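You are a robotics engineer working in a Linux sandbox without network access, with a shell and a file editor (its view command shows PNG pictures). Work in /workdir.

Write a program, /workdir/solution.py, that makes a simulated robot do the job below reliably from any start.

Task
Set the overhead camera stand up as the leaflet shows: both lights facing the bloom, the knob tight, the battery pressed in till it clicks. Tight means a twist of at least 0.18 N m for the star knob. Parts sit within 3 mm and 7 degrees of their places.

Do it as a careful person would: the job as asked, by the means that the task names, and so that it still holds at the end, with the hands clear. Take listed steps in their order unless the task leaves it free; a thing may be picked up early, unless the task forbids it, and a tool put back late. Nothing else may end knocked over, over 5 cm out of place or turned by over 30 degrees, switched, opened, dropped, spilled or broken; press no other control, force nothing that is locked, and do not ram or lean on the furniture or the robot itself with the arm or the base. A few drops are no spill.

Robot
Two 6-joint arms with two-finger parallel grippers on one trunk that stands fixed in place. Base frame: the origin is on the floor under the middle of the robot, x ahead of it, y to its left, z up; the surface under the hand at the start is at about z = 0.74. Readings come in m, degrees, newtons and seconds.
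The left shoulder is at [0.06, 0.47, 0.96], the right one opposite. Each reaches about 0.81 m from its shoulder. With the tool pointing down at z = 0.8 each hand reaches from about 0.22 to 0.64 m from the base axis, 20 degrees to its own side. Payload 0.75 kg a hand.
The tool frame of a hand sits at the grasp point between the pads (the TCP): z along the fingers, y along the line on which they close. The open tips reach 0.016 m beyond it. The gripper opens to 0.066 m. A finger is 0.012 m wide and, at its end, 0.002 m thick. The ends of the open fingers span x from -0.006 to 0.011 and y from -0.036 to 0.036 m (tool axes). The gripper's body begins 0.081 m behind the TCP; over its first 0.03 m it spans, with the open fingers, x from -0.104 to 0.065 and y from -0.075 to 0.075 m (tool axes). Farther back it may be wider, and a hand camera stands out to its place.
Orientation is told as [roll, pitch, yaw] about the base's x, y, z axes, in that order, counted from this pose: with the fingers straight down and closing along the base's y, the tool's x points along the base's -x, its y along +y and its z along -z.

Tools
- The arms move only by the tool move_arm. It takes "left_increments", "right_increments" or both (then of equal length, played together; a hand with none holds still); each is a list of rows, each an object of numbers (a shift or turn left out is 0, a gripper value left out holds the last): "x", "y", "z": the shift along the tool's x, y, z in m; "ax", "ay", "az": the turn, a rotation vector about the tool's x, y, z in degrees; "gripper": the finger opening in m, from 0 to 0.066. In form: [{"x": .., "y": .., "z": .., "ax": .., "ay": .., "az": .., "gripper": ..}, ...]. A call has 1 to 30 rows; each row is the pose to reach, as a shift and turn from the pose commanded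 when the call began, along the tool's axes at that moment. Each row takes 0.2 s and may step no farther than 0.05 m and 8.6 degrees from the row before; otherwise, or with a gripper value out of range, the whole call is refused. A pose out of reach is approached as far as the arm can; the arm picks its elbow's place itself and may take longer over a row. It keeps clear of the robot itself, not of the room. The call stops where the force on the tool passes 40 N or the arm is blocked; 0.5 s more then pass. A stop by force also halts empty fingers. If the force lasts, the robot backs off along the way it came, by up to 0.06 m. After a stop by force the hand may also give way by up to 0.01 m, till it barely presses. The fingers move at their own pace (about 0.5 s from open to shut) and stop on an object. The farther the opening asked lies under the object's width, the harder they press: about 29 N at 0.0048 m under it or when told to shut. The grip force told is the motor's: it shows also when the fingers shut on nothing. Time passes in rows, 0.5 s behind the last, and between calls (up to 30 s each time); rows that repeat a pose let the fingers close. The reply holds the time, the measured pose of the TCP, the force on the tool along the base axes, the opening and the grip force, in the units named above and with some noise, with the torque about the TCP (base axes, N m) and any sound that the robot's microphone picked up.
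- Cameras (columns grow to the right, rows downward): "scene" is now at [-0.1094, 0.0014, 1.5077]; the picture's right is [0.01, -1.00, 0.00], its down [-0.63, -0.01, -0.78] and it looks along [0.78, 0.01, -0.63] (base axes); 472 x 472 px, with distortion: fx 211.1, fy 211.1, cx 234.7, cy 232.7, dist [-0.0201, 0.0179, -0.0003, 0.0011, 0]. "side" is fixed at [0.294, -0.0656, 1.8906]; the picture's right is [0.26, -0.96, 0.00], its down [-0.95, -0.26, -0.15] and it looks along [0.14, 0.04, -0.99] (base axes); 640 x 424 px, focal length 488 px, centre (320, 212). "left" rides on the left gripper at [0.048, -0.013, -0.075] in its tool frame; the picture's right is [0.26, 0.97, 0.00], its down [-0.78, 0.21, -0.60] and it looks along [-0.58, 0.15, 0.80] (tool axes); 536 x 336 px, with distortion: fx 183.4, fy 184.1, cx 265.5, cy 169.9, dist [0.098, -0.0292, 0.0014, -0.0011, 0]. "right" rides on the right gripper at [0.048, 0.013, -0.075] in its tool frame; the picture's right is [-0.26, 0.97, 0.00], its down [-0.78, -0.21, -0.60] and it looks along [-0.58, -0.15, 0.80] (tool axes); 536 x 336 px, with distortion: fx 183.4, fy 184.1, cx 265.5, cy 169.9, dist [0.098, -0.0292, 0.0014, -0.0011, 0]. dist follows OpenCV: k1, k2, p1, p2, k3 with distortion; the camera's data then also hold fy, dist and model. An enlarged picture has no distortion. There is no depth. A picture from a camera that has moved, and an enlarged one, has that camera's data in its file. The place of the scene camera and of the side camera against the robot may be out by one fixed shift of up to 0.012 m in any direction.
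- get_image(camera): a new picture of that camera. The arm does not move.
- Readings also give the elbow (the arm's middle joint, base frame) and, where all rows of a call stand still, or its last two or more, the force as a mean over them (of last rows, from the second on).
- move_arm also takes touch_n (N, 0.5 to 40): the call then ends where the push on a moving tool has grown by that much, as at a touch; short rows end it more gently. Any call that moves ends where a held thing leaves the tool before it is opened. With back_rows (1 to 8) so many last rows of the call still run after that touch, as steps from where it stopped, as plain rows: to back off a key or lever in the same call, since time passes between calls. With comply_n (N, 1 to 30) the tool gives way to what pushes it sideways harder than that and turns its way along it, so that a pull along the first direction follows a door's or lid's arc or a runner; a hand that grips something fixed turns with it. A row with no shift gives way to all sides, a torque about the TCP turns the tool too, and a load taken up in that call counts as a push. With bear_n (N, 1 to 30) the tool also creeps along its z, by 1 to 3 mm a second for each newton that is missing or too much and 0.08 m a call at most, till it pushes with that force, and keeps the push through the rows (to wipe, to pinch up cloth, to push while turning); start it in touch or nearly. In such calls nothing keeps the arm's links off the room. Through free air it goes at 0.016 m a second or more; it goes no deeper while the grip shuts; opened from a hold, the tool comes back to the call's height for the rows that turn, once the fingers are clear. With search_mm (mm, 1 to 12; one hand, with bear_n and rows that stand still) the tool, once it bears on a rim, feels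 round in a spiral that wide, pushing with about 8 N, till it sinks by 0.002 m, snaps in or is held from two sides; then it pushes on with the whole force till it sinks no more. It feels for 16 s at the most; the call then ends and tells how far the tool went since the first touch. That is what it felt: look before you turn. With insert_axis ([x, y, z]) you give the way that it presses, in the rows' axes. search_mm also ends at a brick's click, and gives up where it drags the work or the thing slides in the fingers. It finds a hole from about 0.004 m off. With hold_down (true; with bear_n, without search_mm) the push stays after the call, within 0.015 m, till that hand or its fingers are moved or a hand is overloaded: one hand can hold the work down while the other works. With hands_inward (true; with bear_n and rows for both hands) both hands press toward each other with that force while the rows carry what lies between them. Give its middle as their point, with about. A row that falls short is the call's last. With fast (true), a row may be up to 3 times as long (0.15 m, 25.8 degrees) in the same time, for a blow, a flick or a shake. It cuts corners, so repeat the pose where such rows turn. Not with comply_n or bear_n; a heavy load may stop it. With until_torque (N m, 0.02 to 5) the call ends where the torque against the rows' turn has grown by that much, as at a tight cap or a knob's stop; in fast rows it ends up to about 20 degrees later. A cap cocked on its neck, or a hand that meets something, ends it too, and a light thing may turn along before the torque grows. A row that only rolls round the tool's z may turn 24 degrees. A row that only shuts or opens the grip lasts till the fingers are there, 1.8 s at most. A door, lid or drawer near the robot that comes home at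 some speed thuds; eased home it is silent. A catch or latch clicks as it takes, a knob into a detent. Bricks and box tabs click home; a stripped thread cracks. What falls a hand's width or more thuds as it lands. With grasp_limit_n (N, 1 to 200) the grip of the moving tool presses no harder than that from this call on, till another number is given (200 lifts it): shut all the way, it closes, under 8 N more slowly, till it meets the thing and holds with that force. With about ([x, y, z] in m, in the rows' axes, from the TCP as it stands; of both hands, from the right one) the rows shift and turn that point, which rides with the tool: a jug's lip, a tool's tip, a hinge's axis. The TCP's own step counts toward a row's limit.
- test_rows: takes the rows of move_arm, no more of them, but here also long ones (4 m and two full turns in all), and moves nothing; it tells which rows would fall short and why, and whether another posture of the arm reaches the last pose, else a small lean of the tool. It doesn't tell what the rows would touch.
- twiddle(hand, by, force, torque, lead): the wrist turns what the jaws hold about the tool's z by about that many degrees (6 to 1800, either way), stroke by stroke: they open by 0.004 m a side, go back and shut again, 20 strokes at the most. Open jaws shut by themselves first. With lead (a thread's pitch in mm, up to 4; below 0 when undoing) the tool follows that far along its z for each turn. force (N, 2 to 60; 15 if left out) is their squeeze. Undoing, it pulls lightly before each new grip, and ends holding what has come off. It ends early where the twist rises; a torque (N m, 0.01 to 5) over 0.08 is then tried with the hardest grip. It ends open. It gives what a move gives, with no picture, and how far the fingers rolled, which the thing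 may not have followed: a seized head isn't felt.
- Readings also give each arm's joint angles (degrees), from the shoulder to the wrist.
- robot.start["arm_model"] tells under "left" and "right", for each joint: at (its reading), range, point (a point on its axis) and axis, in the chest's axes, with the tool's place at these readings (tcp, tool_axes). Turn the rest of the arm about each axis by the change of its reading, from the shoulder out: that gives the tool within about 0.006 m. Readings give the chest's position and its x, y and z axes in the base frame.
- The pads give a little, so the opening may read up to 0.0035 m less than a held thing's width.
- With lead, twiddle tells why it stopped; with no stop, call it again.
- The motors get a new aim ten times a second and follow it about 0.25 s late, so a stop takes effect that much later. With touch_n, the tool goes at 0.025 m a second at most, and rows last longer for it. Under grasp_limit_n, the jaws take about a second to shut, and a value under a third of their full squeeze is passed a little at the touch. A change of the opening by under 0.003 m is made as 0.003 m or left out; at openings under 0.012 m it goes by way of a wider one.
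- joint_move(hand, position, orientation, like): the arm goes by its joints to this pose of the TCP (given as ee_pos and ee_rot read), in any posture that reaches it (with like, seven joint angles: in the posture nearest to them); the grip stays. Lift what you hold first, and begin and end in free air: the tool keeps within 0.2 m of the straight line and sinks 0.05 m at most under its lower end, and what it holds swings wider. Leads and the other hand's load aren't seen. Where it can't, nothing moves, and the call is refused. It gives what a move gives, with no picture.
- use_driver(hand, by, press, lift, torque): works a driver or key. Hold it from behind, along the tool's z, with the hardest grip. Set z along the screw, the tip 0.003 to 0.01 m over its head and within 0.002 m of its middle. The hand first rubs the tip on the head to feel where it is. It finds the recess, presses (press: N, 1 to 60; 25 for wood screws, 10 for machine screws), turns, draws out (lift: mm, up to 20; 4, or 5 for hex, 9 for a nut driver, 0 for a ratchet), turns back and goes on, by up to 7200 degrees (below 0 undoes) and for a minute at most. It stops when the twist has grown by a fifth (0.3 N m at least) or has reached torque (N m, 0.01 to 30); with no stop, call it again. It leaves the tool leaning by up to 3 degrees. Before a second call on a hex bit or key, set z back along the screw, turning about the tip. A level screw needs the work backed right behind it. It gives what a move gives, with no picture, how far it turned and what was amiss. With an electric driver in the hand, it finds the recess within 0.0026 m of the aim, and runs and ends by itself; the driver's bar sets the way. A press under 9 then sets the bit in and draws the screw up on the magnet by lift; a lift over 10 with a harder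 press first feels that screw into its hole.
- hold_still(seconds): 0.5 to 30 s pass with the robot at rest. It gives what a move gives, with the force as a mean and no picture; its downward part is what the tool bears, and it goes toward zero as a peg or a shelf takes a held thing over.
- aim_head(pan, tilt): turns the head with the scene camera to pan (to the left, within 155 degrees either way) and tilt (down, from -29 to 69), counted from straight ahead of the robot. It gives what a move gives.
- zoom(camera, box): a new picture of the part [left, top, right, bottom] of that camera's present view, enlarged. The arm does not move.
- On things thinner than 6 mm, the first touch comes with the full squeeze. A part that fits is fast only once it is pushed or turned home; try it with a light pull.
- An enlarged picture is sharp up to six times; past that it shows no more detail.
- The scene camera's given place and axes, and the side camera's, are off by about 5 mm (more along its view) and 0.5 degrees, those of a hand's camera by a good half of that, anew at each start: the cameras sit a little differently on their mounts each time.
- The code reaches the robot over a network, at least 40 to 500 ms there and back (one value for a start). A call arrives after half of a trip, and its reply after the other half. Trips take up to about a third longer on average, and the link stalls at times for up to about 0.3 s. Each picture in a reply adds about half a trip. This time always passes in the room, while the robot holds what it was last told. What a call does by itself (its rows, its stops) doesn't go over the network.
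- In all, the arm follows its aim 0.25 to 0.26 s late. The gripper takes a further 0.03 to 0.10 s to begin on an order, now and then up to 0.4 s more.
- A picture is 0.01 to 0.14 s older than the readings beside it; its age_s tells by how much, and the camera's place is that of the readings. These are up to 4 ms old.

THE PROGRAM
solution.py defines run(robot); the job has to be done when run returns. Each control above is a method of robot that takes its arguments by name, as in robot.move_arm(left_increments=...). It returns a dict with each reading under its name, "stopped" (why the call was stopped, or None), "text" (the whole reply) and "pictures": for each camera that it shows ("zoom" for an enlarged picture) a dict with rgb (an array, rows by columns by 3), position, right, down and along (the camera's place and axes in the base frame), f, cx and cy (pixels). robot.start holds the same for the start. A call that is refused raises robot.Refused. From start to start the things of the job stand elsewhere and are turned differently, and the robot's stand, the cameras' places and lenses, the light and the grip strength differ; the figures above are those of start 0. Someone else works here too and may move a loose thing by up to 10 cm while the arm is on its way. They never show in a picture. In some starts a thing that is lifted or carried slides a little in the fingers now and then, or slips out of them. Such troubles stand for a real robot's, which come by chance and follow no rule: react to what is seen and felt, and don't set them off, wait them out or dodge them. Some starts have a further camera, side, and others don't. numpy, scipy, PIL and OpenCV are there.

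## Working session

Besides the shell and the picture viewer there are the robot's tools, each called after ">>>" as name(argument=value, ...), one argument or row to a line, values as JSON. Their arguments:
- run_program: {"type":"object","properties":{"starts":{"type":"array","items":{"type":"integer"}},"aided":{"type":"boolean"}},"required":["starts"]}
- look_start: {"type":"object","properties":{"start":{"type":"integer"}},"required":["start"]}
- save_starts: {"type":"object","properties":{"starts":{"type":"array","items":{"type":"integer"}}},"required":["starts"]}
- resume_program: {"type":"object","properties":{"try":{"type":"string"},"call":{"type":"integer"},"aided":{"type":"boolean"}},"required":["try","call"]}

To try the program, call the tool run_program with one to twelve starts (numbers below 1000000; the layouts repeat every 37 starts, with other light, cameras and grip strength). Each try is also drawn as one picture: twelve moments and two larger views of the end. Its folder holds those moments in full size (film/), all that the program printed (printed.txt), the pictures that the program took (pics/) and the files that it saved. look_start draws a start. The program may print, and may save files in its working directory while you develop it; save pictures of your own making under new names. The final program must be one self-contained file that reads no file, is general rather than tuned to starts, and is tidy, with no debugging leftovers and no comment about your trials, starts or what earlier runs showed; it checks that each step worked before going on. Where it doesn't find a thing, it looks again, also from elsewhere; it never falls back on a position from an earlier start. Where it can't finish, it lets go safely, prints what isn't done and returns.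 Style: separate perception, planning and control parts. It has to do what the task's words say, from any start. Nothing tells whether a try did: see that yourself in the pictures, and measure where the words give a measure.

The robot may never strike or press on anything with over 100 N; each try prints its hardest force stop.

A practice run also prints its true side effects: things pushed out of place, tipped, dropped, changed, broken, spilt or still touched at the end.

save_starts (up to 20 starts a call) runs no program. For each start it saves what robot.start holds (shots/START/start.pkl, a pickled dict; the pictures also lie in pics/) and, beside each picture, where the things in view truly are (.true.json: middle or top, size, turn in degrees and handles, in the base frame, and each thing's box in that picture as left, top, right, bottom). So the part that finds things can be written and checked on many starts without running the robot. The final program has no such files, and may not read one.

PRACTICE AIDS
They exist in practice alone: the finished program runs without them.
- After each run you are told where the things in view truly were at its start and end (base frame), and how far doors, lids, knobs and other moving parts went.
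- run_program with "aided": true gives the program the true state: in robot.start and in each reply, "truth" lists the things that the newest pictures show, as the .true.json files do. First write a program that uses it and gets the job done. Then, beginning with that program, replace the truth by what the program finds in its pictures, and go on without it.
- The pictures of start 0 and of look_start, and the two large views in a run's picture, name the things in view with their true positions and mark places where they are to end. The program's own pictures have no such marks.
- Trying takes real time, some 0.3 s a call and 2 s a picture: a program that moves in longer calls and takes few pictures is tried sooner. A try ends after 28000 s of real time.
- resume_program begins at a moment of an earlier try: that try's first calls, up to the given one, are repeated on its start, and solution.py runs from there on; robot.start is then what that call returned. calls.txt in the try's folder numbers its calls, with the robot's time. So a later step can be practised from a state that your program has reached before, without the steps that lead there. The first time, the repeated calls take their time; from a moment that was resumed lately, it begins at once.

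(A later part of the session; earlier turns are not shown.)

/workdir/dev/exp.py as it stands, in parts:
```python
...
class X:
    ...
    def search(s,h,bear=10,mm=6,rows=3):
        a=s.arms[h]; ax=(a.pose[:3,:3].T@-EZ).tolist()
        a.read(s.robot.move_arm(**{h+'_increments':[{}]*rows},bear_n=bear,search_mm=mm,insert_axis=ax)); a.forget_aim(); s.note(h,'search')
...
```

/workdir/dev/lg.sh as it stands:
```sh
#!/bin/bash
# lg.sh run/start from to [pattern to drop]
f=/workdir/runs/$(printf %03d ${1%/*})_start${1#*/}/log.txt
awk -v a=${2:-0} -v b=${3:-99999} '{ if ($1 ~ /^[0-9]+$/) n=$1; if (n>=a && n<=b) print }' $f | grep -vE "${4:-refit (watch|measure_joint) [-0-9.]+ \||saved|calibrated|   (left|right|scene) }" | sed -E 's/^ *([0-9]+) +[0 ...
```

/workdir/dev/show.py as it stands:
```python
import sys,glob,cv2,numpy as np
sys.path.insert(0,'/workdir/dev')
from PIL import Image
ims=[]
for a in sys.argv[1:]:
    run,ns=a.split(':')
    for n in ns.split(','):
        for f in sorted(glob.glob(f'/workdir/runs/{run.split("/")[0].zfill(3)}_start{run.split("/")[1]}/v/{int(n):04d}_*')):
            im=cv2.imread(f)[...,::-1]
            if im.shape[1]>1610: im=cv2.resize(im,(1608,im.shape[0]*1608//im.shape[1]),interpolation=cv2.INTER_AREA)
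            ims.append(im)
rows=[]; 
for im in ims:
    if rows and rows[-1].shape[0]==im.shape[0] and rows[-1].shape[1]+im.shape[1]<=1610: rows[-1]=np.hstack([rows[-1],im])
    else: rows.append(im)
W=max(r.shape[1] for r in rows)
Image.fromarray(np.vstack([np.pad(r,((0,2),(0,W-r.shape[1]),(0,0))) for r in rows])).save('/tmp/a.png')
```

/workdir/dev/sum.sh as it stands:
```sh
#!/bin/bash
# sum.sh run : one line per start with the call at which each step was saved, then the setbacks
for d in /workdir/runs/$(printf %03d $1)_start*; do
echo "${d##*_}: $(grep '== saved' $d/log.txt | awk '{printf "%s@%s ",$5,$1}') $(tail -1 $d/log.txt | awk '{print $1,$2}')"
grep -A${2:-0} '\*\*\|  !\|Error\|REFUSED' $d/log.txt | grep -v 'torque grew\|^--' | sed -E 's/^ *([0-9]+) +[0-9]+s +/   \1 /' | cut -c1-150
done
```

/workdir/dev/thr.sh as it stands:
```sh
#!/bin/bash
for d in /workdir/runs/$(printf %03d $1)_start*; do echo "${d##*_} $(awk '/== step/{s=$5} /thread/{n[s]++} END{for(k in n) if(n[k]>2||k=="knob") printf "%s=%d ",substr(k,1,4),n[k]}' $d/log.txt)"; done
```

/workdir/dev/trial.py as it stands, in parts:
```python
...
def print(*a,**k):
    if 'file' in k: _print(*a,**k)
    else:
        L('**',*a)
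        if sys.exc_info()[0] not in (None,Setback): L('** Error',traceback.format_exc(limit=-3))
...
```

>>> run_program(
  starts=[146,113,114,115,116,119,120,121],
  aided=true,
)

```text
start 146: the program ran to its end; ended at 2187 s after 1106 calls; force stops 0; side effects: none; picture: runs/045_start146/film.png
truly, at the start (base frame, m): camera stand base middle [0.473, -0.077, 0.762], turned -132.0 degrees; turntable plinth middle [0.325, 0.193, 0.768], turned 61.0 degrees; sample bloom middle [0.351, 0.27, 0.769], turned -87.0 degrees; mini panel light middle [0.548, -0.329, 0.791], turned -95.0 degrees; mini panel light middle [0.659, -0.503, 0.748], turned -49.0 degrees; square column middle [0.533, 0.229, 0.845], turned -87.0 degrees; boom arm middle [0.427, 0.4, 0.769], turned 133.0 degrees; counterweight middle [0.47, 0.165, 0.768], turned 10.0 degrees; cube camera middle [0.474, -0.555, 0.763], turned 12.0 degrees; microphone middle [0.311, -0.537, 0.75], turned -50.0 degrees; star knob middle [0.643, 0.335, 0.755], turned -132.0 degrees; camera battery middle [0.477, -0.292, 0.765], turned 86.0 degrees; camera gear board middle [0.474, -0.383, 0.753], turned -95.0 degrees; stand parts board middle [0.452, 0.265, 0.764], turned -87.0 degrees; camera stand leaflet middle [0.771, -0.328, 0.873], turned -85.0 degrees; blue linen napkin middle [0.627, -0.66, 0.76], its own corners [[0.614, -0.662, 0.741], [0.555, -0.716, 0.741], [0.644, -0.692, 0.787], [0.743, -0.637, 0.741]], 16% lying open
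truly, at the end (base frame, m): camera stand base middle [0.368, -0.029, 0.762], turned -2.0 degrees; turntable plinth middle [0.366, -0.069, 0.76], turned 95.0 degrees; sample bloom middle [0.366, -0.069, 0.781], turned -16.0 degrees; mini panel light middle [0.462, -0.072, 0.799], turned 178.0 degrees; mini panel light middle [0.272, -0.066, 0.799], turned -2.0 degrees; square column middle [0.37, 0.035, 0.837], turned -92.0 degrees; boom arm middle [0.368, 0.006, 0.914], turned -2.0 degrees; counterweight middle [0.371, 0.089, 0.923], turned -23.0 degrees; cube camera middle [0.366, -0.072, 0.919], turned -2.0 degrees; microphone middle [0.367, -0.019, 0.93], turned 103.0 degrees; star knob middle [0.37, 0.033, 0.926], turned 9.0 degrees; camera battery middle [0.366, -0.073, 0.942], turned 179.0 degrees

start 113: the program ran to its end; ended at 1790 s after 1085 calls; force stops 0; side effects: none; picture: runs/045_start113/film.png
truly, at the start (base frame, m): camera stand base middle [0.484, 0.099, 0.762], turned 172.0 degrees; turntable plinth middle [0.303, 0.358, 0.768], turned -89.0 degrees; sample bloom middle [0.302, 0.443, 0.769], turned -89.0 degrees; mini panel light middle [0.368, -0.44, 0.748], turned -42.0 degrees; mini panel light middle [0.475, -0.31, 0.791], turned -90.0 degrees; square column middle [0.483, 0.395, 0.845], turned -89.0 degrees; boom arm middle [0.399, 0.514, 0.772], turned -89.0 degrees; counterweight middle [0.37, 0.324, 0.768], turned -166.0 degrees; cube camera middle [0.34, -0.195, 0.767], turned -90.0 degrees; microphone middle [0.409, -0.42, 0.751], turned 33.0 degrees; star knob middle [0.466, 0.333, 0.771], turned 149.0 degrees; camera battery middle [0.298, -0.169, 0.765], turned -109.0 degrees; camera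 gear board middle [0.405, -0.25, 0.753], turned -90.0 degrees; stand parts board middle [0.402, 0.434, 0.764], turned -89.0 degrees
truly, at the end (base frame, m): camera stand base middle [0.37, 0.03, 0.762], turned -27.0 degrees; turntable plinth middle [0.352, -0.005, 0.76], turned -25.0 degrees; sample bloom middle [0.352, -0.005, 0.781], turned -67.0 degrees; mini panel light middle [0.267, 0.037, 0.799], turned -27.0 degrees; mini panel light middle [0.437, -0.048, 0.799], turned 153.0 degrees; square column middle [0.399, 0.087, 0.837], turned 63.0 degrees; boom arm middle [0.386, 0.062, 0.914], turned -27.0 degrees; counterweight middle [0.423, 0.136, 0.923], turned -150.0 degrees; cube camera middle [0.35, -0.007, 0.919], turned -26.0 degrees; microphone middle [0.374, 0.04, 0.93], turned 43.0 degrees; star knob middle [0.398, 0.086, 0.926], turned -137.0 degrees; camera battery middle [0.35, -0.007, 0.942], turned 153.0 degrees; stand parts board middle [0.402, 0.434, 0.764], turned -89.0 degrees

start 114: the program ran to its end; ended at 1710 s after 849 calls; force stops 0; side effects: none; picture: runs/045_start114/film.png
truly, at the start (base frame, m): camera stand base middle [0.459, 0.068, 0.762], turned 28.0 degrees; turntable plinth middle [0.353, 0.366, 0.768], turned -94.0 degrees; sample bloom middle [0.358, 0.45, 0.769], turned -94.0 degrees; mini panel light middle [0.552, -0.181, 0.791], turned -100.0 degrees; mini panel light middle [0.478, -0.355, 0.766], turned 85.0 degrees; square column middle [0.535, 0.389, 0.845], turned -94.0 degrees; boom arm middle [0.46, 0.514, 0.772], turned -94.0 degrees; counterweight middle [0.457, 0.446, 0.768], turned -35.0 degrees; cube camera middle [0.317, -0.383, 0.763], turned 38.0 degrees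; microphone middle [0.388, -0.413, 0.75], turned -52.0 degrees; star knob middle [0.538, 0.324, 0.771], turned 169.0 degrees; camera battery middle [0.325, -0.144, 0.754], turned 127.0 degrees; camera gear board middle [0.472, -0.227, 0.753], turned -100.0 degrees; stand parts board middle [0.457, 0.434, 0.764], turned -94.0 degrees
truly, at the end (base frame, m): camera stand base middle [0.371, 0.003, 0.762], turned -16.0 degrees; turntable plinth middle [0.36, -0.035, 0.76], turned 116.0 degrees; sample bloom middle [0.36, -0.034, 0.781], turned -46.0 degrees; mini panel light middle [0.451, -0.061, 0.799], turned 164.0 degrees; mini panel light middle [0.269, -0.01, 0.799], turned -15.0 degrees; square column middle [0.388, 0.065, 0.837], turned -106.0 degrees; boom arm middle [0.38, 0.037, 0.914], turned -17.0 degrees; counterweight middle [0.404, 0.117, 0.923], turned -79.0 degrees; cube camera middle [0.358, -0.038, 0.919], turned 164.0 degrees; microphone middle [0.374, 0.013, 0.93], turned 82.0 degrees; star knob middle [0.388, 0.063, 0.926], turned -124.0 degrees; camera battery middle [0.358, -0.038, 0.942], turned -15.0 degrees

start 115: the program ran to its end; ended at 1592 s after 942 calls; force stops 0; side effects: none; picture: runs/045_start115/film.png
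truly, at the start (base frame, m): camera stand base middle [0.529, -0.015, 0.762], turned -86.0 degrees; turntable plinth middle [0.361, 0.267, 0.768], turned -87.0 degrees; sample bloom middle [0.357, 0.352, 0.769], turned -87.0 degrees; mini panel light middle [0.531, -0.245, 0.791], turned -84.0 degrees; mini panel light middle [0.543, -0.364, 0.791], turned -84.0 degrees; square column middle [0.539, 0.311, 0.845], turned -87.0 degrees; boom arm middle [0.451, 0.427, 0.772], turned -87.0 degrees; counterweight middle [0.426, 0.289, 0.768], turned 16.0 degrees; cube camera middle [0.41, -0.483, 0.763], turned -88.0 degrees; microphone middle [0.551, -0.494, 0.75], turned 46.0 degrees; star knob middle [0.676, 0.247, 0.753], turned 167.0 degrees; camera battery middle [0.454, -0.421, 0.765], turned 31.0 degrees; camera gear board middle [0.468, -0.312, 0.753], turned -84.0 degrees; stand parts board middle [0.457, 0.347, 0.764], turned -87.0 degrees; camera stand leaflet middle [0.772, -0.32, 0.873], turned -95.0 degrees
truly, at the end (base frame, m): camera stand base middle [0.369, -0.024, 0.762], turned -9.0 degrees; turntable plinth middle [0.363, -0.063, 0.76], turned 163.0 degrees; sample bloom middle [0.363, -0.063, 0.781], turned 10.0 degrees; mini panel light middle [0.456, -0.078, 0.799], turned 171.0 degrees; mini panel light middle [0.269, -0.048, 0.799], turned -9.0 degrees; square column middle [0.379, 0.039, 0.837], turned -99.0 degrees; boom arm middle [0.374, 0.011, 0.914], turned -10.0 degrees; counterweight middle [0.387, 0.092, 0.923], turned 20.0 degrees; cube camera middle [0.361, -0.066, 0.919], turned -9.0 degrees; microphone middle [0.37, -0.014, 0.93], turned 76.0 degrees; star knob middle [0.379, 0.037, 0.926], turned 2.0 degrees; camera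 battery middle [0.36, -0.066, 0.943], turned 171.0 degrees

start 116: the program ran to its end; ended at 1965 s after 1202 calls; force stops 0; side effects: none; picture: runs/045_start116/film.png
truly, at the start (base frame, m): camera stand base middle [0.444, -0.032, 0.762], turned -22.0 degrees; turntable plinth middle [0.355, 0.215, 0.768], turned -90.0 degrees; sample bloom middle [0.355, 0.3, 0.769], turned -90.0 degrees; mini panel light middle [0.377, -0.466, 0.748], turned 20.0 degrees; mini panel light middle [0.429, -0.553, 0.748], turned 40.0 degrees; square column middle [0.535, 0.25, 0.845], turned -90.0 degrees; boom arm middle [0.452, 0.37, 0.772], turned -90.0 degrees; counterweight middle [0.422, 0.27, 0.768], turned 141.0 degrees; cube camera middle [0.505, -0.482, 0.763], turned -81.0 degrees; microphone middle [0.562, -0.486, 0.75], turned 122.0 degrees; star knob middle [0.413, 0.439, 0.753], turned -9.0 degrees; camera battery middle [0.326, -0.337, 0.765], turned 158.0 degrees; camera gear board middle [0.425, -0.314, 0.753], turned -94.0 degrees; stand parts board middle [0.455, 0.29, 0.764], turned -90.0 degrees
truly, at the end (base frame, m): camera stand base middle [0.374, -0.016, 0.762], turned -11.0 degrees; turntable plinth middle [0.366, -0.054, 0.76], turned -35.0 degrees; sample bloom middle [0.366, -0.054, 0.781], turned 154.0 degrees; mini panel light middle [0.273, -0.036, 0.799], turned -11.0 degrees; mini panel light middle [0.459, -0.074, 0.799], turned 169.0 degrees; square column middle [0.387, 0.047, 0.837], turned -12.0 degrees; boom arm middle [0.382, 0.018, 0.914], turned -11.0 degrees; counterweight middle [0.397, 0.1, 0.923], turned 160.0 degrees; cube camera middle [0.365, -0.057, 0.919], turned -12.0 degrees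; microphone middle [0.376, -0.006, 0.93], turned 57.0 degrees; star knob middle [0.387, 0.045, 0.926], turned 36.0 degrees; camera battery middle [0.365, -0.058, 0.942], turned 169.0 degrees

start 119: the program ran to its end; ended at 1983 s after 1114 calls; force stops 0; side effects: none; picture: runs/045_start119/film.png
truly, at the start (base frame, m): camera stand base middle [0.526, -0.049, 0.762], turned 174.0 degrees; turntable plinth middle [0.371, 0.171, 0.768], turned -78.0 degrees; sample bloom middle [0.354, 0.254, 0.769], turned -78.0 degrees; mini panel light middle [0.447, -0.608, 0.748], turned 86.0 degrees; mini panel light middle [0.494, -0.64, 0.758], turned 8.0 degrees; square column middle [0.541, 0.241, 0.845], turned -78.0 degrees; boom arm middle [0.436, 0.342, 0.772], turned -78.0 degrees; counterweight middle [0.46, 0.218, 0.768], turned -25.0 degrees; cube camera middle [0.31, -0.373, 0.765], turned -157.0 degrees; microphone middle [0.502, -0.536, 0.75], turned -109.0 degrees; star knob middle [0.454, 0.281, 0.771], turned 127.0 degrees; camera battery middle [0.372, -0.477, 0.765], turned 14.0 degrees; camera gear board middle [0.455, -0.4, 0.753], turned -90.0 degrees; stand parts board middle [0.454, 0.264, 0.764], turned -78.0 degrees
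truly, at the end (base frame, m): camera stand base middle [0.358, -0.026, 0.762], turned -3.0 degrees; turntable plinth middle [0.355, -0.066, 0.76], turned -134.0 degrees; sample bloom middle [0.355, -0.066, 0.781], turned 174.0 degrees; mini panel light middle [0.45, -0.071, 0.799], turned 178.0 degrees; mini panel light middle [0.26, -0.061, 0.799], turned -3.0 degrees; square column middle [0.361, 0.038, 0.837], turned 177.0 degrees; boom arm middle [0.359, 0.009, 0.914], turned -3.0 degrees; counterweight middle [0.364, 0.093, 0.923], turned -25.0 degrees; cube camera middle [0.355, -0.069, 0.919], turned -4.0 degrees; microphone middle [0.357, -0.016, 0.93], turned 112.0 degrees; star knob middle [0.361, 0.036, 0.926], turned -169.0 degrees; camera battery middle [0.355, -0.069, 0.943], turned 176.0 degrees

start 120: the program ran to its end; ended at 1888 s after 931 calls; force stops 0; side effects: none; picture: runs/045_start120/film.png
truly, at the start (base frame, m): camera stand base middle [0.409, 0.078, 0.762], turned 176.0 degrees; turntable plinth middle [0.311, 0.321, 0.768], turned -88.0 degrees; sample bloom middle [0.307, 0.406, 0.769], turned -88.0 degrees; mini panel light middle [0.505, -0.169, 0.791], turned -88.0 degrees; mini panel light middle [0.44, -0.415, 0.748], turned 143.0 degrees; square column middle [0.489, 0.363, 0.845], turned -88.0 degrees; boom arm middle [0.402, 0.48, 0.772], turned -88.0 degrees; counterweight middle [0.441, 0.295, 0.768], turned -40.0 degrees; cube camera middle [0.334, -0.414, 0.763], turned 174.0 degrees; microphone middle [0.389, -0.124, 0.769], turned -89.0 degrees; star knob middle [0.409, 0.541, 0.753], turned 109.0 degrees; camera battery middle [0.494, -0.333, 0.765], turned 39.0 degrees;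 camera gear board middle [0.437, -0.232, 0.753], turned -88.0 degrees; stand parts board middle [0.407, 0.4, 0.764], turned -88.0 degrees; camera stand leaflet middle [0.747, -0.195, 0.873], turned -98.0 degrees
truly, at the end (base frame, m): camera stand base middle [0.342, -0.01, 0.762], turned 4.0 degrees; turntable plinth middle [0.345, -0.05, 0.76], turned 113.0 degrees; sample bloom middle [0.344, -0.049, 0.781], turned -2.0 degrees; mini panel light middle [0.439, -0.044, 0.799], turned -177.0 degrees; mini panel light middle [0.25, -0.056, 0.799], turned 3.0 degrees; square column middle [0.338, 0.053, 0.837], turned 4.0 degrees; boom arm middle [0.34, 0.025, 0.914], turned 3.0 degrees; counterweight middle [0.335, 0.107, 0.923], turned -67.0 degrees; cube camera middle [0.343, -0.054, 0.919], turned -177.0 degrees; microphone middle [0.341, 0.0, 0.93], turned -60.0 degrees; star knob middle [0.339, 0.052, 0.926], turned 78.0 degrees; camera battery middle [0.343, -0.054, 0.942], turned -176.0 degrees; stand parts board middle [0.406, 0.399, 0.764], turned -88.0 degrees

start 121: the program ran to its end; ended at 1137 s after 597 calls; force stops 1, the hardest at 40 N; side effects: none; picture: runs/045_start121/film.png
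truly, at the start (base frame, m): camera stand base middle [0.527, -0.025, 0.762], turned -17.0 degrees; turntable plinth middle [0.358, 0.274, 0.768], turned -87.0 degrees; sample bloom middle [0.354, 0.359, 0.769], turned -87.0 degrees; mini panel light middle [0.432, -0.241, 0.766], turned -68.0 degrees; mini panel light middle [0.559, -0.466, 0.748], turned 27.0 degrees; square column middle [0.536, 0.318, 0.845], turned -87.0 degrees; boom arm middle [0.383, 0.496, 0.762], turned -87.0 degrees; counterweight middle [0.611, 0.328, 0.759], turned -5.0 degrees; cube camera middle [0.297, -0.32, 0.758], turned -38.0 degrees; microphone middle [0.504, -0.473, 0.754], turned -82.0 degrees; star knob middle [0.412, 0.349, 0.771], turned 67.0 degrees; camera battery middle [0.356, -0.421, 0.765], turned 146.0 degrees; camera gear board middle [0.473, -0.311, 0.753], turned -85.0 degrees
truly, at the end (base frame, m): camera stand base middle [0.367, -0.01, 0.762], turned -9.0 degrees; turntable plinth middle [0.36, -0.049, 0.76], turned -31.0 degrees; sample bloom middle [0.36, -0.049, 0.781], turned -19.0 degrees; mini panel light middle [0.266, -0.035, 0.799], turned -9.0 degrees; mini panel light middle [0.454, -0.065, 0.799], turned 172.0 degrees; square column middle [0.377, 0.054, 0.837], turned -9.0 degrees; boom arm middle [0.429, 0.506, 0.754], turned -84.0 degrees; counterweight middle [0.61, 0.328, 0.759], turned -6.0 degrees; cube camera middle [0.297, -0.32, 0.758], turned -38.0 degrees; microphone middle [0.47, -0.602, 0.751], turned -117.0 degrees; star knob middle [0.41, 0.35, 0.771], turned 66.0 degrees; camera battery middle [0.356, -0.421, 0.765], turned 146.0 degrees
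```

```bash
cd /workdir && dev/sum.sh 45 | grep -v 'heard: snap\|inspect.*True'; dev/thr.sh 45
```

```text
start113: base@212 s0@262 s1@322 s2@375 s3@448 s4@598 s5@700 s6@842 s7@888 s8@938 s9@989 s10@1075  1085 1283s
   1085 ** left: []
start114: base@120 s0@167 s1@227 s2@276 s3@379 s4@428 s5@480 s6@614 s7@659 s8@712 s9@784 s10@831  849 1109s
   849 ** left: []
start115: base@155 s0@303 s1@368 s2@417 s3@465 s4@516 s5@565 s6@728 s7@769 s8@825 s9@871 s10@924  942 1086s
   187 ** Setback: the plinth or its place does not show.
   942 ** left: []
start116: base@120 s0@162 s1@254 s2@356 s3@779 s4@846 s5@894 s6@1000 s7@1045 s8@1098 s9@1139 s10@1184  1202 1350s
   601 ** Setback: the light does not go in.
   1202 ** left: []
start119: base@219 s0@263 s1@327 s2@470 s3@633 s4@679 s5@728 s6@848 s7@898 s8@946 s9@1044 s10@1089  1114 1339s
   339 ** blockers of light ['light']
   1114 ** left: []
start120: base@224 s0@313 s1@373 s2@422 s3@497 s4@552 s5@606 s6@720 s7@767 s8@817 s9@863 s10@908  931 1181s
   931 ** left: []
start121: base@147 s0@196 s1@255 s2@399 s3@468 s4@519  597 751s
   266 ** blockers of light ['microphone']
   535 ! stopped in row 1 (left hand): the force on the tool passed its limit at 40 N (the readings are from after the stop); the commanded pose is no
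   536 ** Setback: the left arm stopped in row 1 (left hand): the force on the tool passed its limit at 40 N (the readings are from after the stop); t
   558 ** blockers of boom []
   558 ** Setback: there is no way to grip the boom.
   577 ** blockers of boom []
   577 ** Setback: there is no way to grip the boom.
   596 ** blockers of boom []
   596 ** Setback: there is no way to grip the boom.
   597 ** left: ['boom', 'knob', 'counterweight', 'camera', 'battery', 'microphone']
start146: base@219 s0@320 s1@400 s2@447 s3@550 s4@598 s5@653 s6@820 s7@871 s8@919 s9@970 s10@1017 s2@1101  1106 1393s
   94 ** Setback: the base is not where it was.
   235 ** Setback: the plinth did not come along.
   1031 ** inspect light False
   1051 ** inspect light False
   1106 ** left: []
start113 colu=7 boom=4 micr=3 knob=4 
start114 ligh=5 knob=1 
start115 knob=1 
start116 colu=3 ligh=19 bloo=3 knob=1 
start119 batt=4 ligh=7 knob=1 
start120 plin=3 knob=1 
start121 ligh=3 
start146 ligh=7 knob=1 
```

```bash
cd /workdir; W=190 dev/lg.sh 45/121 519 560 'saved'; awk '$1>=526 && $1<=540' runs/045_start121/moves.txt | cut -c1-150; python3 dev/show.py 45/121:526,528,530,558
```

```text
519 refit measure_joint 0.04 REGAIN | column s0.80 n108 d[-0.3 -0.5 -0.0 0.5 0.2 -0.2] | base s0.83 n660 d[0.1 -0.0 -0.2 -0.0 -0.0 0.] [err [1.0 -2.7 1.] tilt 0/0]
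519 joint column [-0.5 0.1 0.3] [0.4 0.2 -0.1] entry 35 gap 0.0 [err [1.0 -2.7 1.] tilt 0/0]
519 == step boom
526 find boom 1.31 s0.93 moved [3.2 -1.9 -2.6] 1.1s [err [3.1 -2.6 0.1] tilt 23/23]
526 plan boom left cost 4.3 last True w48 tip [0.0 18.0 5.] tilts 23>0 open 56,62 to [373.7 23.8 900.4] st 2 chk 55 0.3s
528 refit watch 0.95 REGAIN | boom s0.64 n217 d[-4.3 28.7 -6.1 6.3 1.6 3.4] [err [-40.2 -4.9 2.6] tilt 17/0]
530 refit watch 0.82 REGAIN | boom s0.57 n172 d[-0.0 0.1 -1.5 -0.5 -0.9 0.1] [err [-40.2 -4.8 1.1] tilt 17/0]
535 ! stopped in row 1 (left hand): the force on the tool passed its limit at 40 N (the readings are from after the stop); the commanded pose is now the measured one
536 ** Setback: the left arm stopped in row 1 (left hand): the force on the tool passed its limit at 40 N (the readings are from after the stop); the commanded pose is now the measured one.
552 survey front 0.250 wall -0.74 base [367.7 -12.6] -9 [] boom1.2 1s 379MB
552 == step boom
558 find boom 1.38 s0.97 moved [9.6 6.9 -13.1] 1.1s [err [2.8 -2.8 0.1] tilt 0/0]
558 plan boom NONE 87 0.4s
558 plan boom NONE 87 0.3s
558 ** blockers of boom []
558 ** Setback: there is no way to grip the boom.
527 1030.8 move_arm left 10 {} [0.4039, 0.5191, 0.8174] [2.2, 1.1, 3.3] [-0.09, 0.11, -0.08] 0.056 0.1
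529 1033.2 move_arm left 6 {} [0.4016, 0.5326, 0.7815] [1.5, 0.8, 1.7] [-0.14, 0.16, -0.03] 0.056 0.1
531 1035.6 move_arm left 6 {} [0.4023, 0.5286, 0.7658] [-0.1, 2.2, 11.7] [0.15, 0.28, -0.1] 0.0557 0.1
532 1036.9 move_arm left 3 {} [0.4024, 0.5288, 0.7656] [-0.9, 3.6, 17.4] [0.37, 0.39, -0.11] 0.0554 0.1
533 1038.2 move_arm left 3 {} [0.4023, 0.5289, 0.7655] [-0.4, 3.0, 20.9] [0.44, 0.33, -0.05] 0.055 0.1
534 1039.3 move_arm left 2 {} [0.4024, 0.5288, 0.7654] [-8.2, 0.3, 17.4] [0.63, 0.06, 0.13] 0.0554 0.0
535 1040.8 move_arm left 3 {} [0.4051, 0.5295, 0.7685] [-1.1, 0.0, 2.1] [0.02, -0.02, 0.0] 0.0 22.6
536 1041.8 joint_move left 0 {} [0.4058, 0.5292, 0.7689] [2.8, 1.5, 0.8] [-0.09, 0.12, -0.06] 0.0 21.7
537 1042.9 move_arm left 2 {} [0.4057, 0.529, 0.7689] [2.2, 2.4, 1.3] [-0.08, 0.16, -0.09] 0.0 22.2
538 1045.2 move_arm left 8 {} [0.4031, 0.5403, 0.8059] [-0.1, -0.6, -6.6] [0.12, -0.2, 0.12] 0.0 22.3
539 1049.0 move_arm left 15 {} [0.2463, 0.5233, 1.1506] [1.3, 1.2, -3.6] [0.02, -0.25, -0.04] 0.0 22.1
540 1050.7 move_arm left 3 {} [0.2455, 0.5228, 1.1516] [0.1, 0.8, -1.7] [0.0, 0.01, -0.02] 0.0659 0.1
```

View /tmp/a.png

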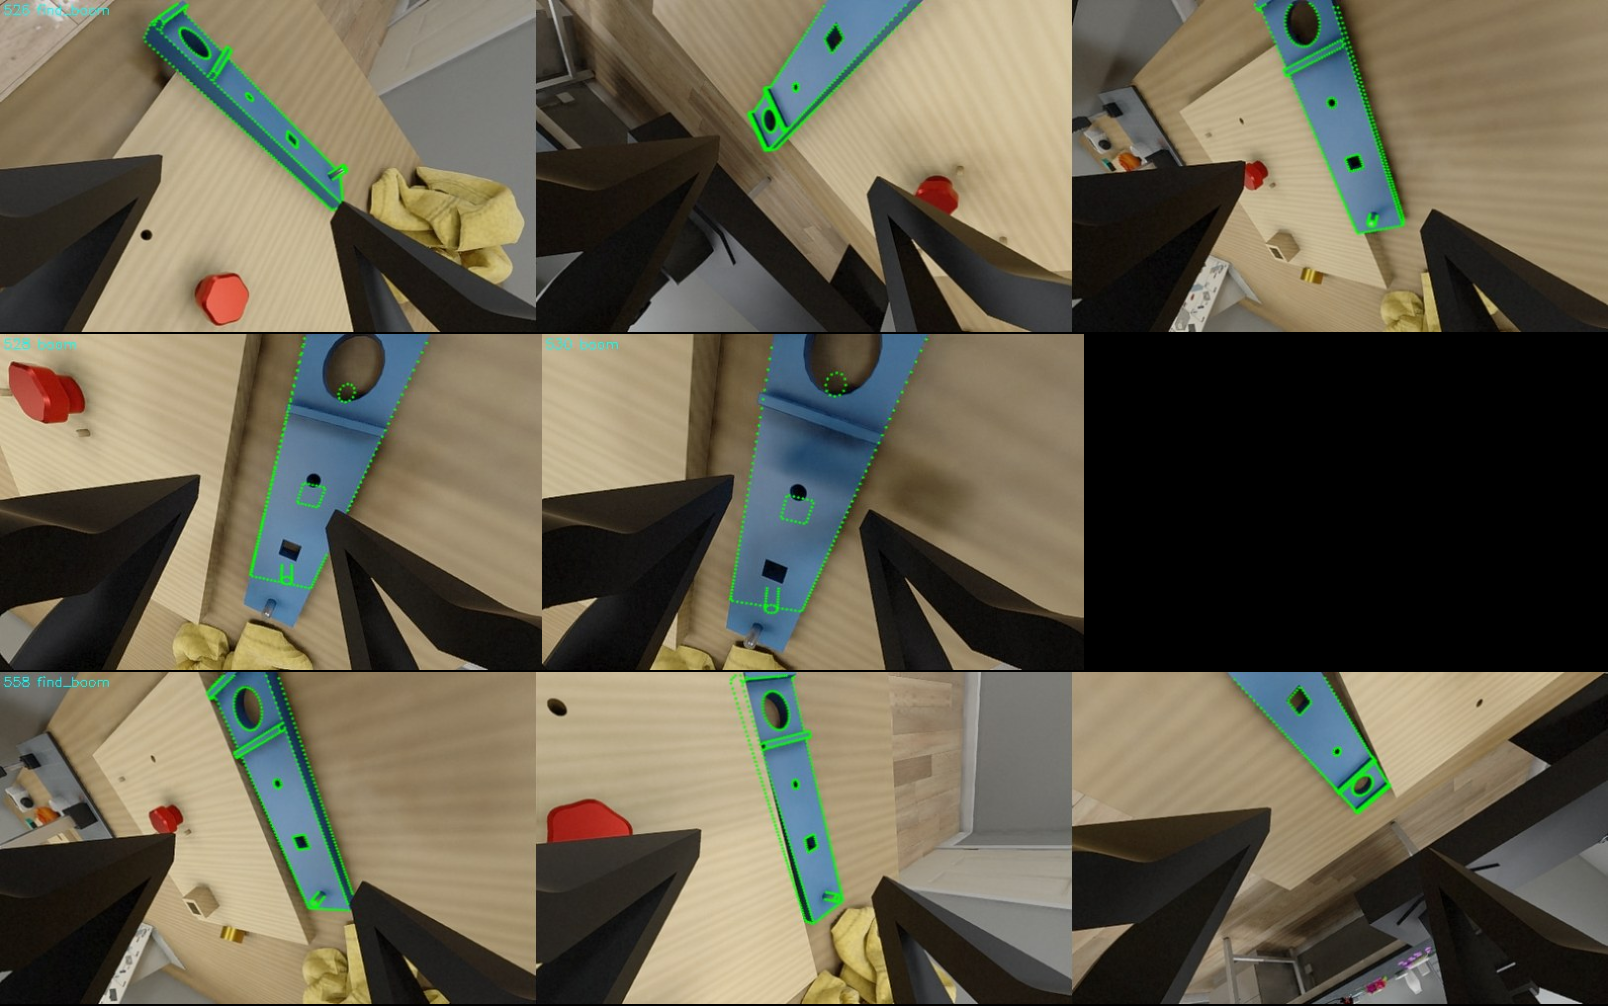

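```bash
cd /workdir && sed -n '1,/^class Chain/p' src/f_arm_model.py; cat > /tmp/st.py <<'E'
import re,glob,numpy as np,collections
D=collections.defaultdict(list)
for f in glob.glob('/workdir/runs/04[1345]_*/log.txt'):
    for l in open(f):
        m=re.search(r'refit watch ([-\d.]+)( FAIL)?( REGAIN)? \| (\w+) s([\d.]+) n(\d+) d\[([^\]]*)\]',l)
        if m and not m[2]:
            d=np.array(m[7].split(),float); D[m[4]].append((float(m[1]),float(m[5]),np.linalg.norm(d[:3]),np.linalg.norm(d[3:])))
for k,v in D.items():
    v=np.array(v); print(k,len(v),'merit',np.sort(v[:,0])[:4],'sup',np.sort(v[:,1])[:4],np.median(v[:,1]),'shift',np.sort(v[:,2])[-4:].round(1),'turn',np.sort(v[:,3])[-4:].round(1))
E
python3 /tmp/st.py
```

```text
# ======================================================================================================================
# The robot's model: kinematics and calibration
# ======================================================================================================================

HANDS = ('left', 'right')
DOWNWARD = np.diag([-1.0, 1.0, -1.0])
OPEN = 0.066
FINGERTIP = np.array([3, 0, 16]) * MM
UPPER_ARM = Shape(25).lofted([(40, (-35, 35), (-50, 50)), (330, (-35, 90), (-50, 50))]).finish(60)
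FOREARM = Shape(25).lofted([(-32, (-35, 270), (-42, 42)), (38, (-35, 270), (-42, 42))]).finish(60)


def other_hand(hand):
    return HANDS[1 - HANDS.index(hand)]


@functools.lru_cache
def hand_shape(gap_mm, fingers_only=False):
    """The gripper in the tool's frame, with some room to spare around everything but the fingers."""
    shape = Shape(4)
    for side in (-1, 1):
        sections = ((16, (-3, 9), (0, 2)), (-40, (-23, 22), (6.5, 24)), (-57, (-29, 27), (8.5, 27)), (-72, (-24, 18), (8.5, 27)))
        shape.lofted([(z, xs, side * (np.array(ys) + gap_mm / 2)) for z, xs, ys in sections])
    if not fingers_only:
        shape.spacing = 10 * MM
        shape.lofted([(z, (-36, 29), (-79, 79)) for z in (-68, -104)])
        shape.lofted([(z, (-40, 36), (-36, 36)) for z in (-104, -225)])
        shape.lofted([(z, xs, (-27, 27)) for z, xs in ((-63, (48, 54)), (-77, (25, 69)), (-92, (25, 56)))])
        shape.lofted([(z, xs, (-25, 25)) for z, xs in ((-88, (-101, -95)), (-108, (-108, -36)), (-124, (-113, -36)),
                                                       (-140, (-80, -36)))])
    return shape.finish(120)


def hand_with(gap, fingers_only=False):
    return hand_shape(int(round(np.clip(gap, 0, OPEN) / MM)), fingers_only)


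class Chain:
base 156 merit [0.5  0.55 0.55 0.58] sup [0.83 0.84 0.85 0.87] 0.95 shift [2.2 2.5 2.5 2.5] turn [0.8 0.8 0.8 0.9]
plinth 70 merit [1.19 1.21 1.26 1.26] sup [0.89 0.9  0.92 0.92] 0.96 shift [1.5 1.6 1.6 1.8] turn [0.3 0.3 0.4 0.5]
bloom 66 merit [1.24 1.36 1.38 1.39] sup [0.85 0.86 0.91 0.91] 0.92 shift [3.2 3.3 3.4 3.8] turn [2.  2.1 2.2 2.2]
light 238 merit [0.28 0.35 0.4  0.46] sup [0.78 0.79 0.79 0.79] 0.9 shift [2.4 2.5 3.3 3.3] turn [1.7 1.7 1.9 1.9]
column 62 merit [0.23 0.26 0.26 0.28] sup [0.73 0.75 0.75 0.76] 0.86 shift [2.  2.1 2.5 3.3] turn [2.8 2.8 3.  3.5]
boom 66 merit [0.82 0.95 1.11 1.15] sup [0.57 0.64 0.77 0.87] 0.95 shift [ 1.5  1.5  2.  29.7] turn [1.  1.3 1.8 7.3]
knob 88 merit [0.54 0.58 0.76 0.77] sup [0.36 0.38 0.55 0.58] 0.78 shift [3.6 3.7 3.8 4.2] turn [2.2 2.2 2.4 2.5]
counterweight 62 merit [0.87 0.9  0.94 1.01] sup [0.85 0.86 0.87 0.87] 0.9 shift [2.4 2.4 2.4 2.6] turn [0.7 0.7 2.3 2.6]
camera 62 merit [0.85 0.93 0.96 1.  ] sup [0.83 0.83 0.83 0.83] 0.895 shift [0.9 0.9 1.1 1.3] turn [1.  1.3 1.4 1.5]
battery 72 merit [0.91 0.93 0.93 1.02] sup [0.79 0.8  0.82 0.82] 0.91 shift [1.6 1.6 2.1 2.2] turn [1.8 1.8 2.1 2.4]
microphone 64 merit [0.57 0.59 0.64 0.65] sup [0.54 0.6  0.66 0.67] 0.77 shift [2.7 3.1 3.2 3.6] turn [2.3 2.4 2.7 3.5]
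```

```bash
cd /workdir && W=190 dev/lg.sh 45/146 1017 1106 'saved|rock|watch|measure_load' | head -24; python3 dev/show.py 45/146:1031,1051 45/115:187
```

```text
1017 refit measure_joint 0.48 | microphone s0.80 n374 d[0.2 -2.4 0.7 -0.5 -1.5 -0.] | boom s0.88 n462 d[0.1 0.1 -0.1 -0.0 0.0 -0.1] [err [2.1 0.4 2.5] tilt 2/1]
1017 joint microphone [0.3 -0.6 0.2] [-0.2 -1.3 -0.] entry 10 gap 0.0 [err [2.1 0.4 2.5] tilt 2/1]
1022 refit measure_joint 1.42 | bloom s0.96 n82 d[-0.0 0.6 0.2 -0.1 -0.9 0.] | plinth s0.90 n101 d[-0.1 0.5 -0.1 -0.0 -0.0 -0.] [err [0.3 -0.5 2.2] tilt 3/0]
1022 joint bloom [0.7 -1.1 1.4] [-2.2 -1.4 -0.] entry 13 gap 0.0 [err [0.3 -0.5 2.2] tilt 3/0]
1023 refit measure_joint -0.03 REGAIN | light s0.74 n51 d[22.3 0.8 13.1 15.3 -36.1 9.8] | base s0.85 n317 d[0.0 0.5 -0.2 0.0 -0.0 -0.1] [err [23.9 -0.3 15.] tilt 40/0]
1023 joint light [-48.5 -15.3 25.8] [15.4 -37.3 9.3] entry 14 gap 0.0 [err [23.9 -0.3 15.] tilt 40/0]
1031 refit measure_joint -0.00 FAIL REGAIN | light s0.25 n712 d[-2.1 0.5 -2.4 0.4 3.2 -3.4] | base s0.71 n464 d[0.6 1.3 0.7 -0.0 -0.0 -0.3] [err [23.9 -0.3 15.] tilt 40/0]
1031 joint light [-48.5 -15.3 25.8] [15.4 -37.3 9.3] entry 14 gap 0.0 [err [23.9 -0.3 15.] tilt 40/0]
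1031 ** inspect light False
1032 refit measure_joint 1.02 | light s0.80 n218 d[1.0 0.0 -0.1 -0.8 -1.4 -0.6] | base s0.84 n391 d[-0.1 0.5 -0.1 0.0 0.0 0.1] [err [1.2 0.1 0.7] tilt 2/0]
1032 joint light [2.5 -0.9 0.2] [-0.6 -1.6 -0.3] entry 14 gap 0.0 [err [1.2 0.1 0.7] tilt 2/0]
1033 refit measure_joint -0.12 FAIL REGAIN | counterweight s0.96 n121 d[-0.2 -0.0 -0.1 -0.4 -1.2 -0.] | boom s0.83 n209 d[-0.1 0.1 -0.0 0.0 0.0 -0.] [err [0.5 0.2 2.] tilt 2/1]
1033 joint counterweight [-0.4 0.4 0.5] [0.4 -0.5 -0.] entry 16 gap 0.0 [err [0.5 0.2 2.] tilt 2/1]
1041 refit measure_joint 0.99 | counterweight s0.94 n313 d[-0.1 -0.0 -0.5 -1.0 0.7 0.] | boom s0.88 n380 d[0.0 0.1 0.3 -0.2 0.3 -0.] [err [0.5 0.1 2.] tilt 1/1]
1041 joint counterweight [-0.6 0.1 -0.1] [-0.5 -0.1 -0.] entry 16 gap 0.0 [err [0.5 0.1 2.] tilt 1/1]
1041 ** inspect counterweight True
1042 refit measure_joint 0.78 | microphone s0.81 n117 d[0.2 -0.1 -0.8 0.1 -0.4 -0.] | boom s0.90 n281 d[-0.0 0.1 -0.0 0.0 -0.0 -0.] [err [0.6 0.5 2.1] tilt 2/1]
1042 joint microphone [0.7 -0.8 -0.6] [-0.1 -1.7 -0.] entry 10 gap 0.0 [err [0.6 0.5 2.1] tilt 2/1]
1042 == step light
1051 refit measure_joint 0.20 FAIL REGAIN | light s0.33 n706 d[-11.4 -1.5 -10.5 -6.5 17.1 -25.1] | base s0.74 n441 d[0.6 1.3 0.4 0.0 -0.0 -0.4] [err [23.9 0.4 14.9] tilt 40/0]
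1051 joint light [-48.5 -15.3 25.8] [15.5 -37.2 9.3] entry 14 gap 0.0 [err [23.9 0.4 14.9] tilt 40/0]
1051 ** inspect light False
1057 find light 0.68 s0.86 moved [-22.7 -0.2 -13.6] 0.9s [err [1.3 0.2 1.3] tilt 1/0]
1057 plan light right cost 3.3 last True w46 tip [0.0 0.0 60.] tilts 1>0 open 60,60 to [463.9 -70.7 752.2] st 2 chk 17 0.1s
```

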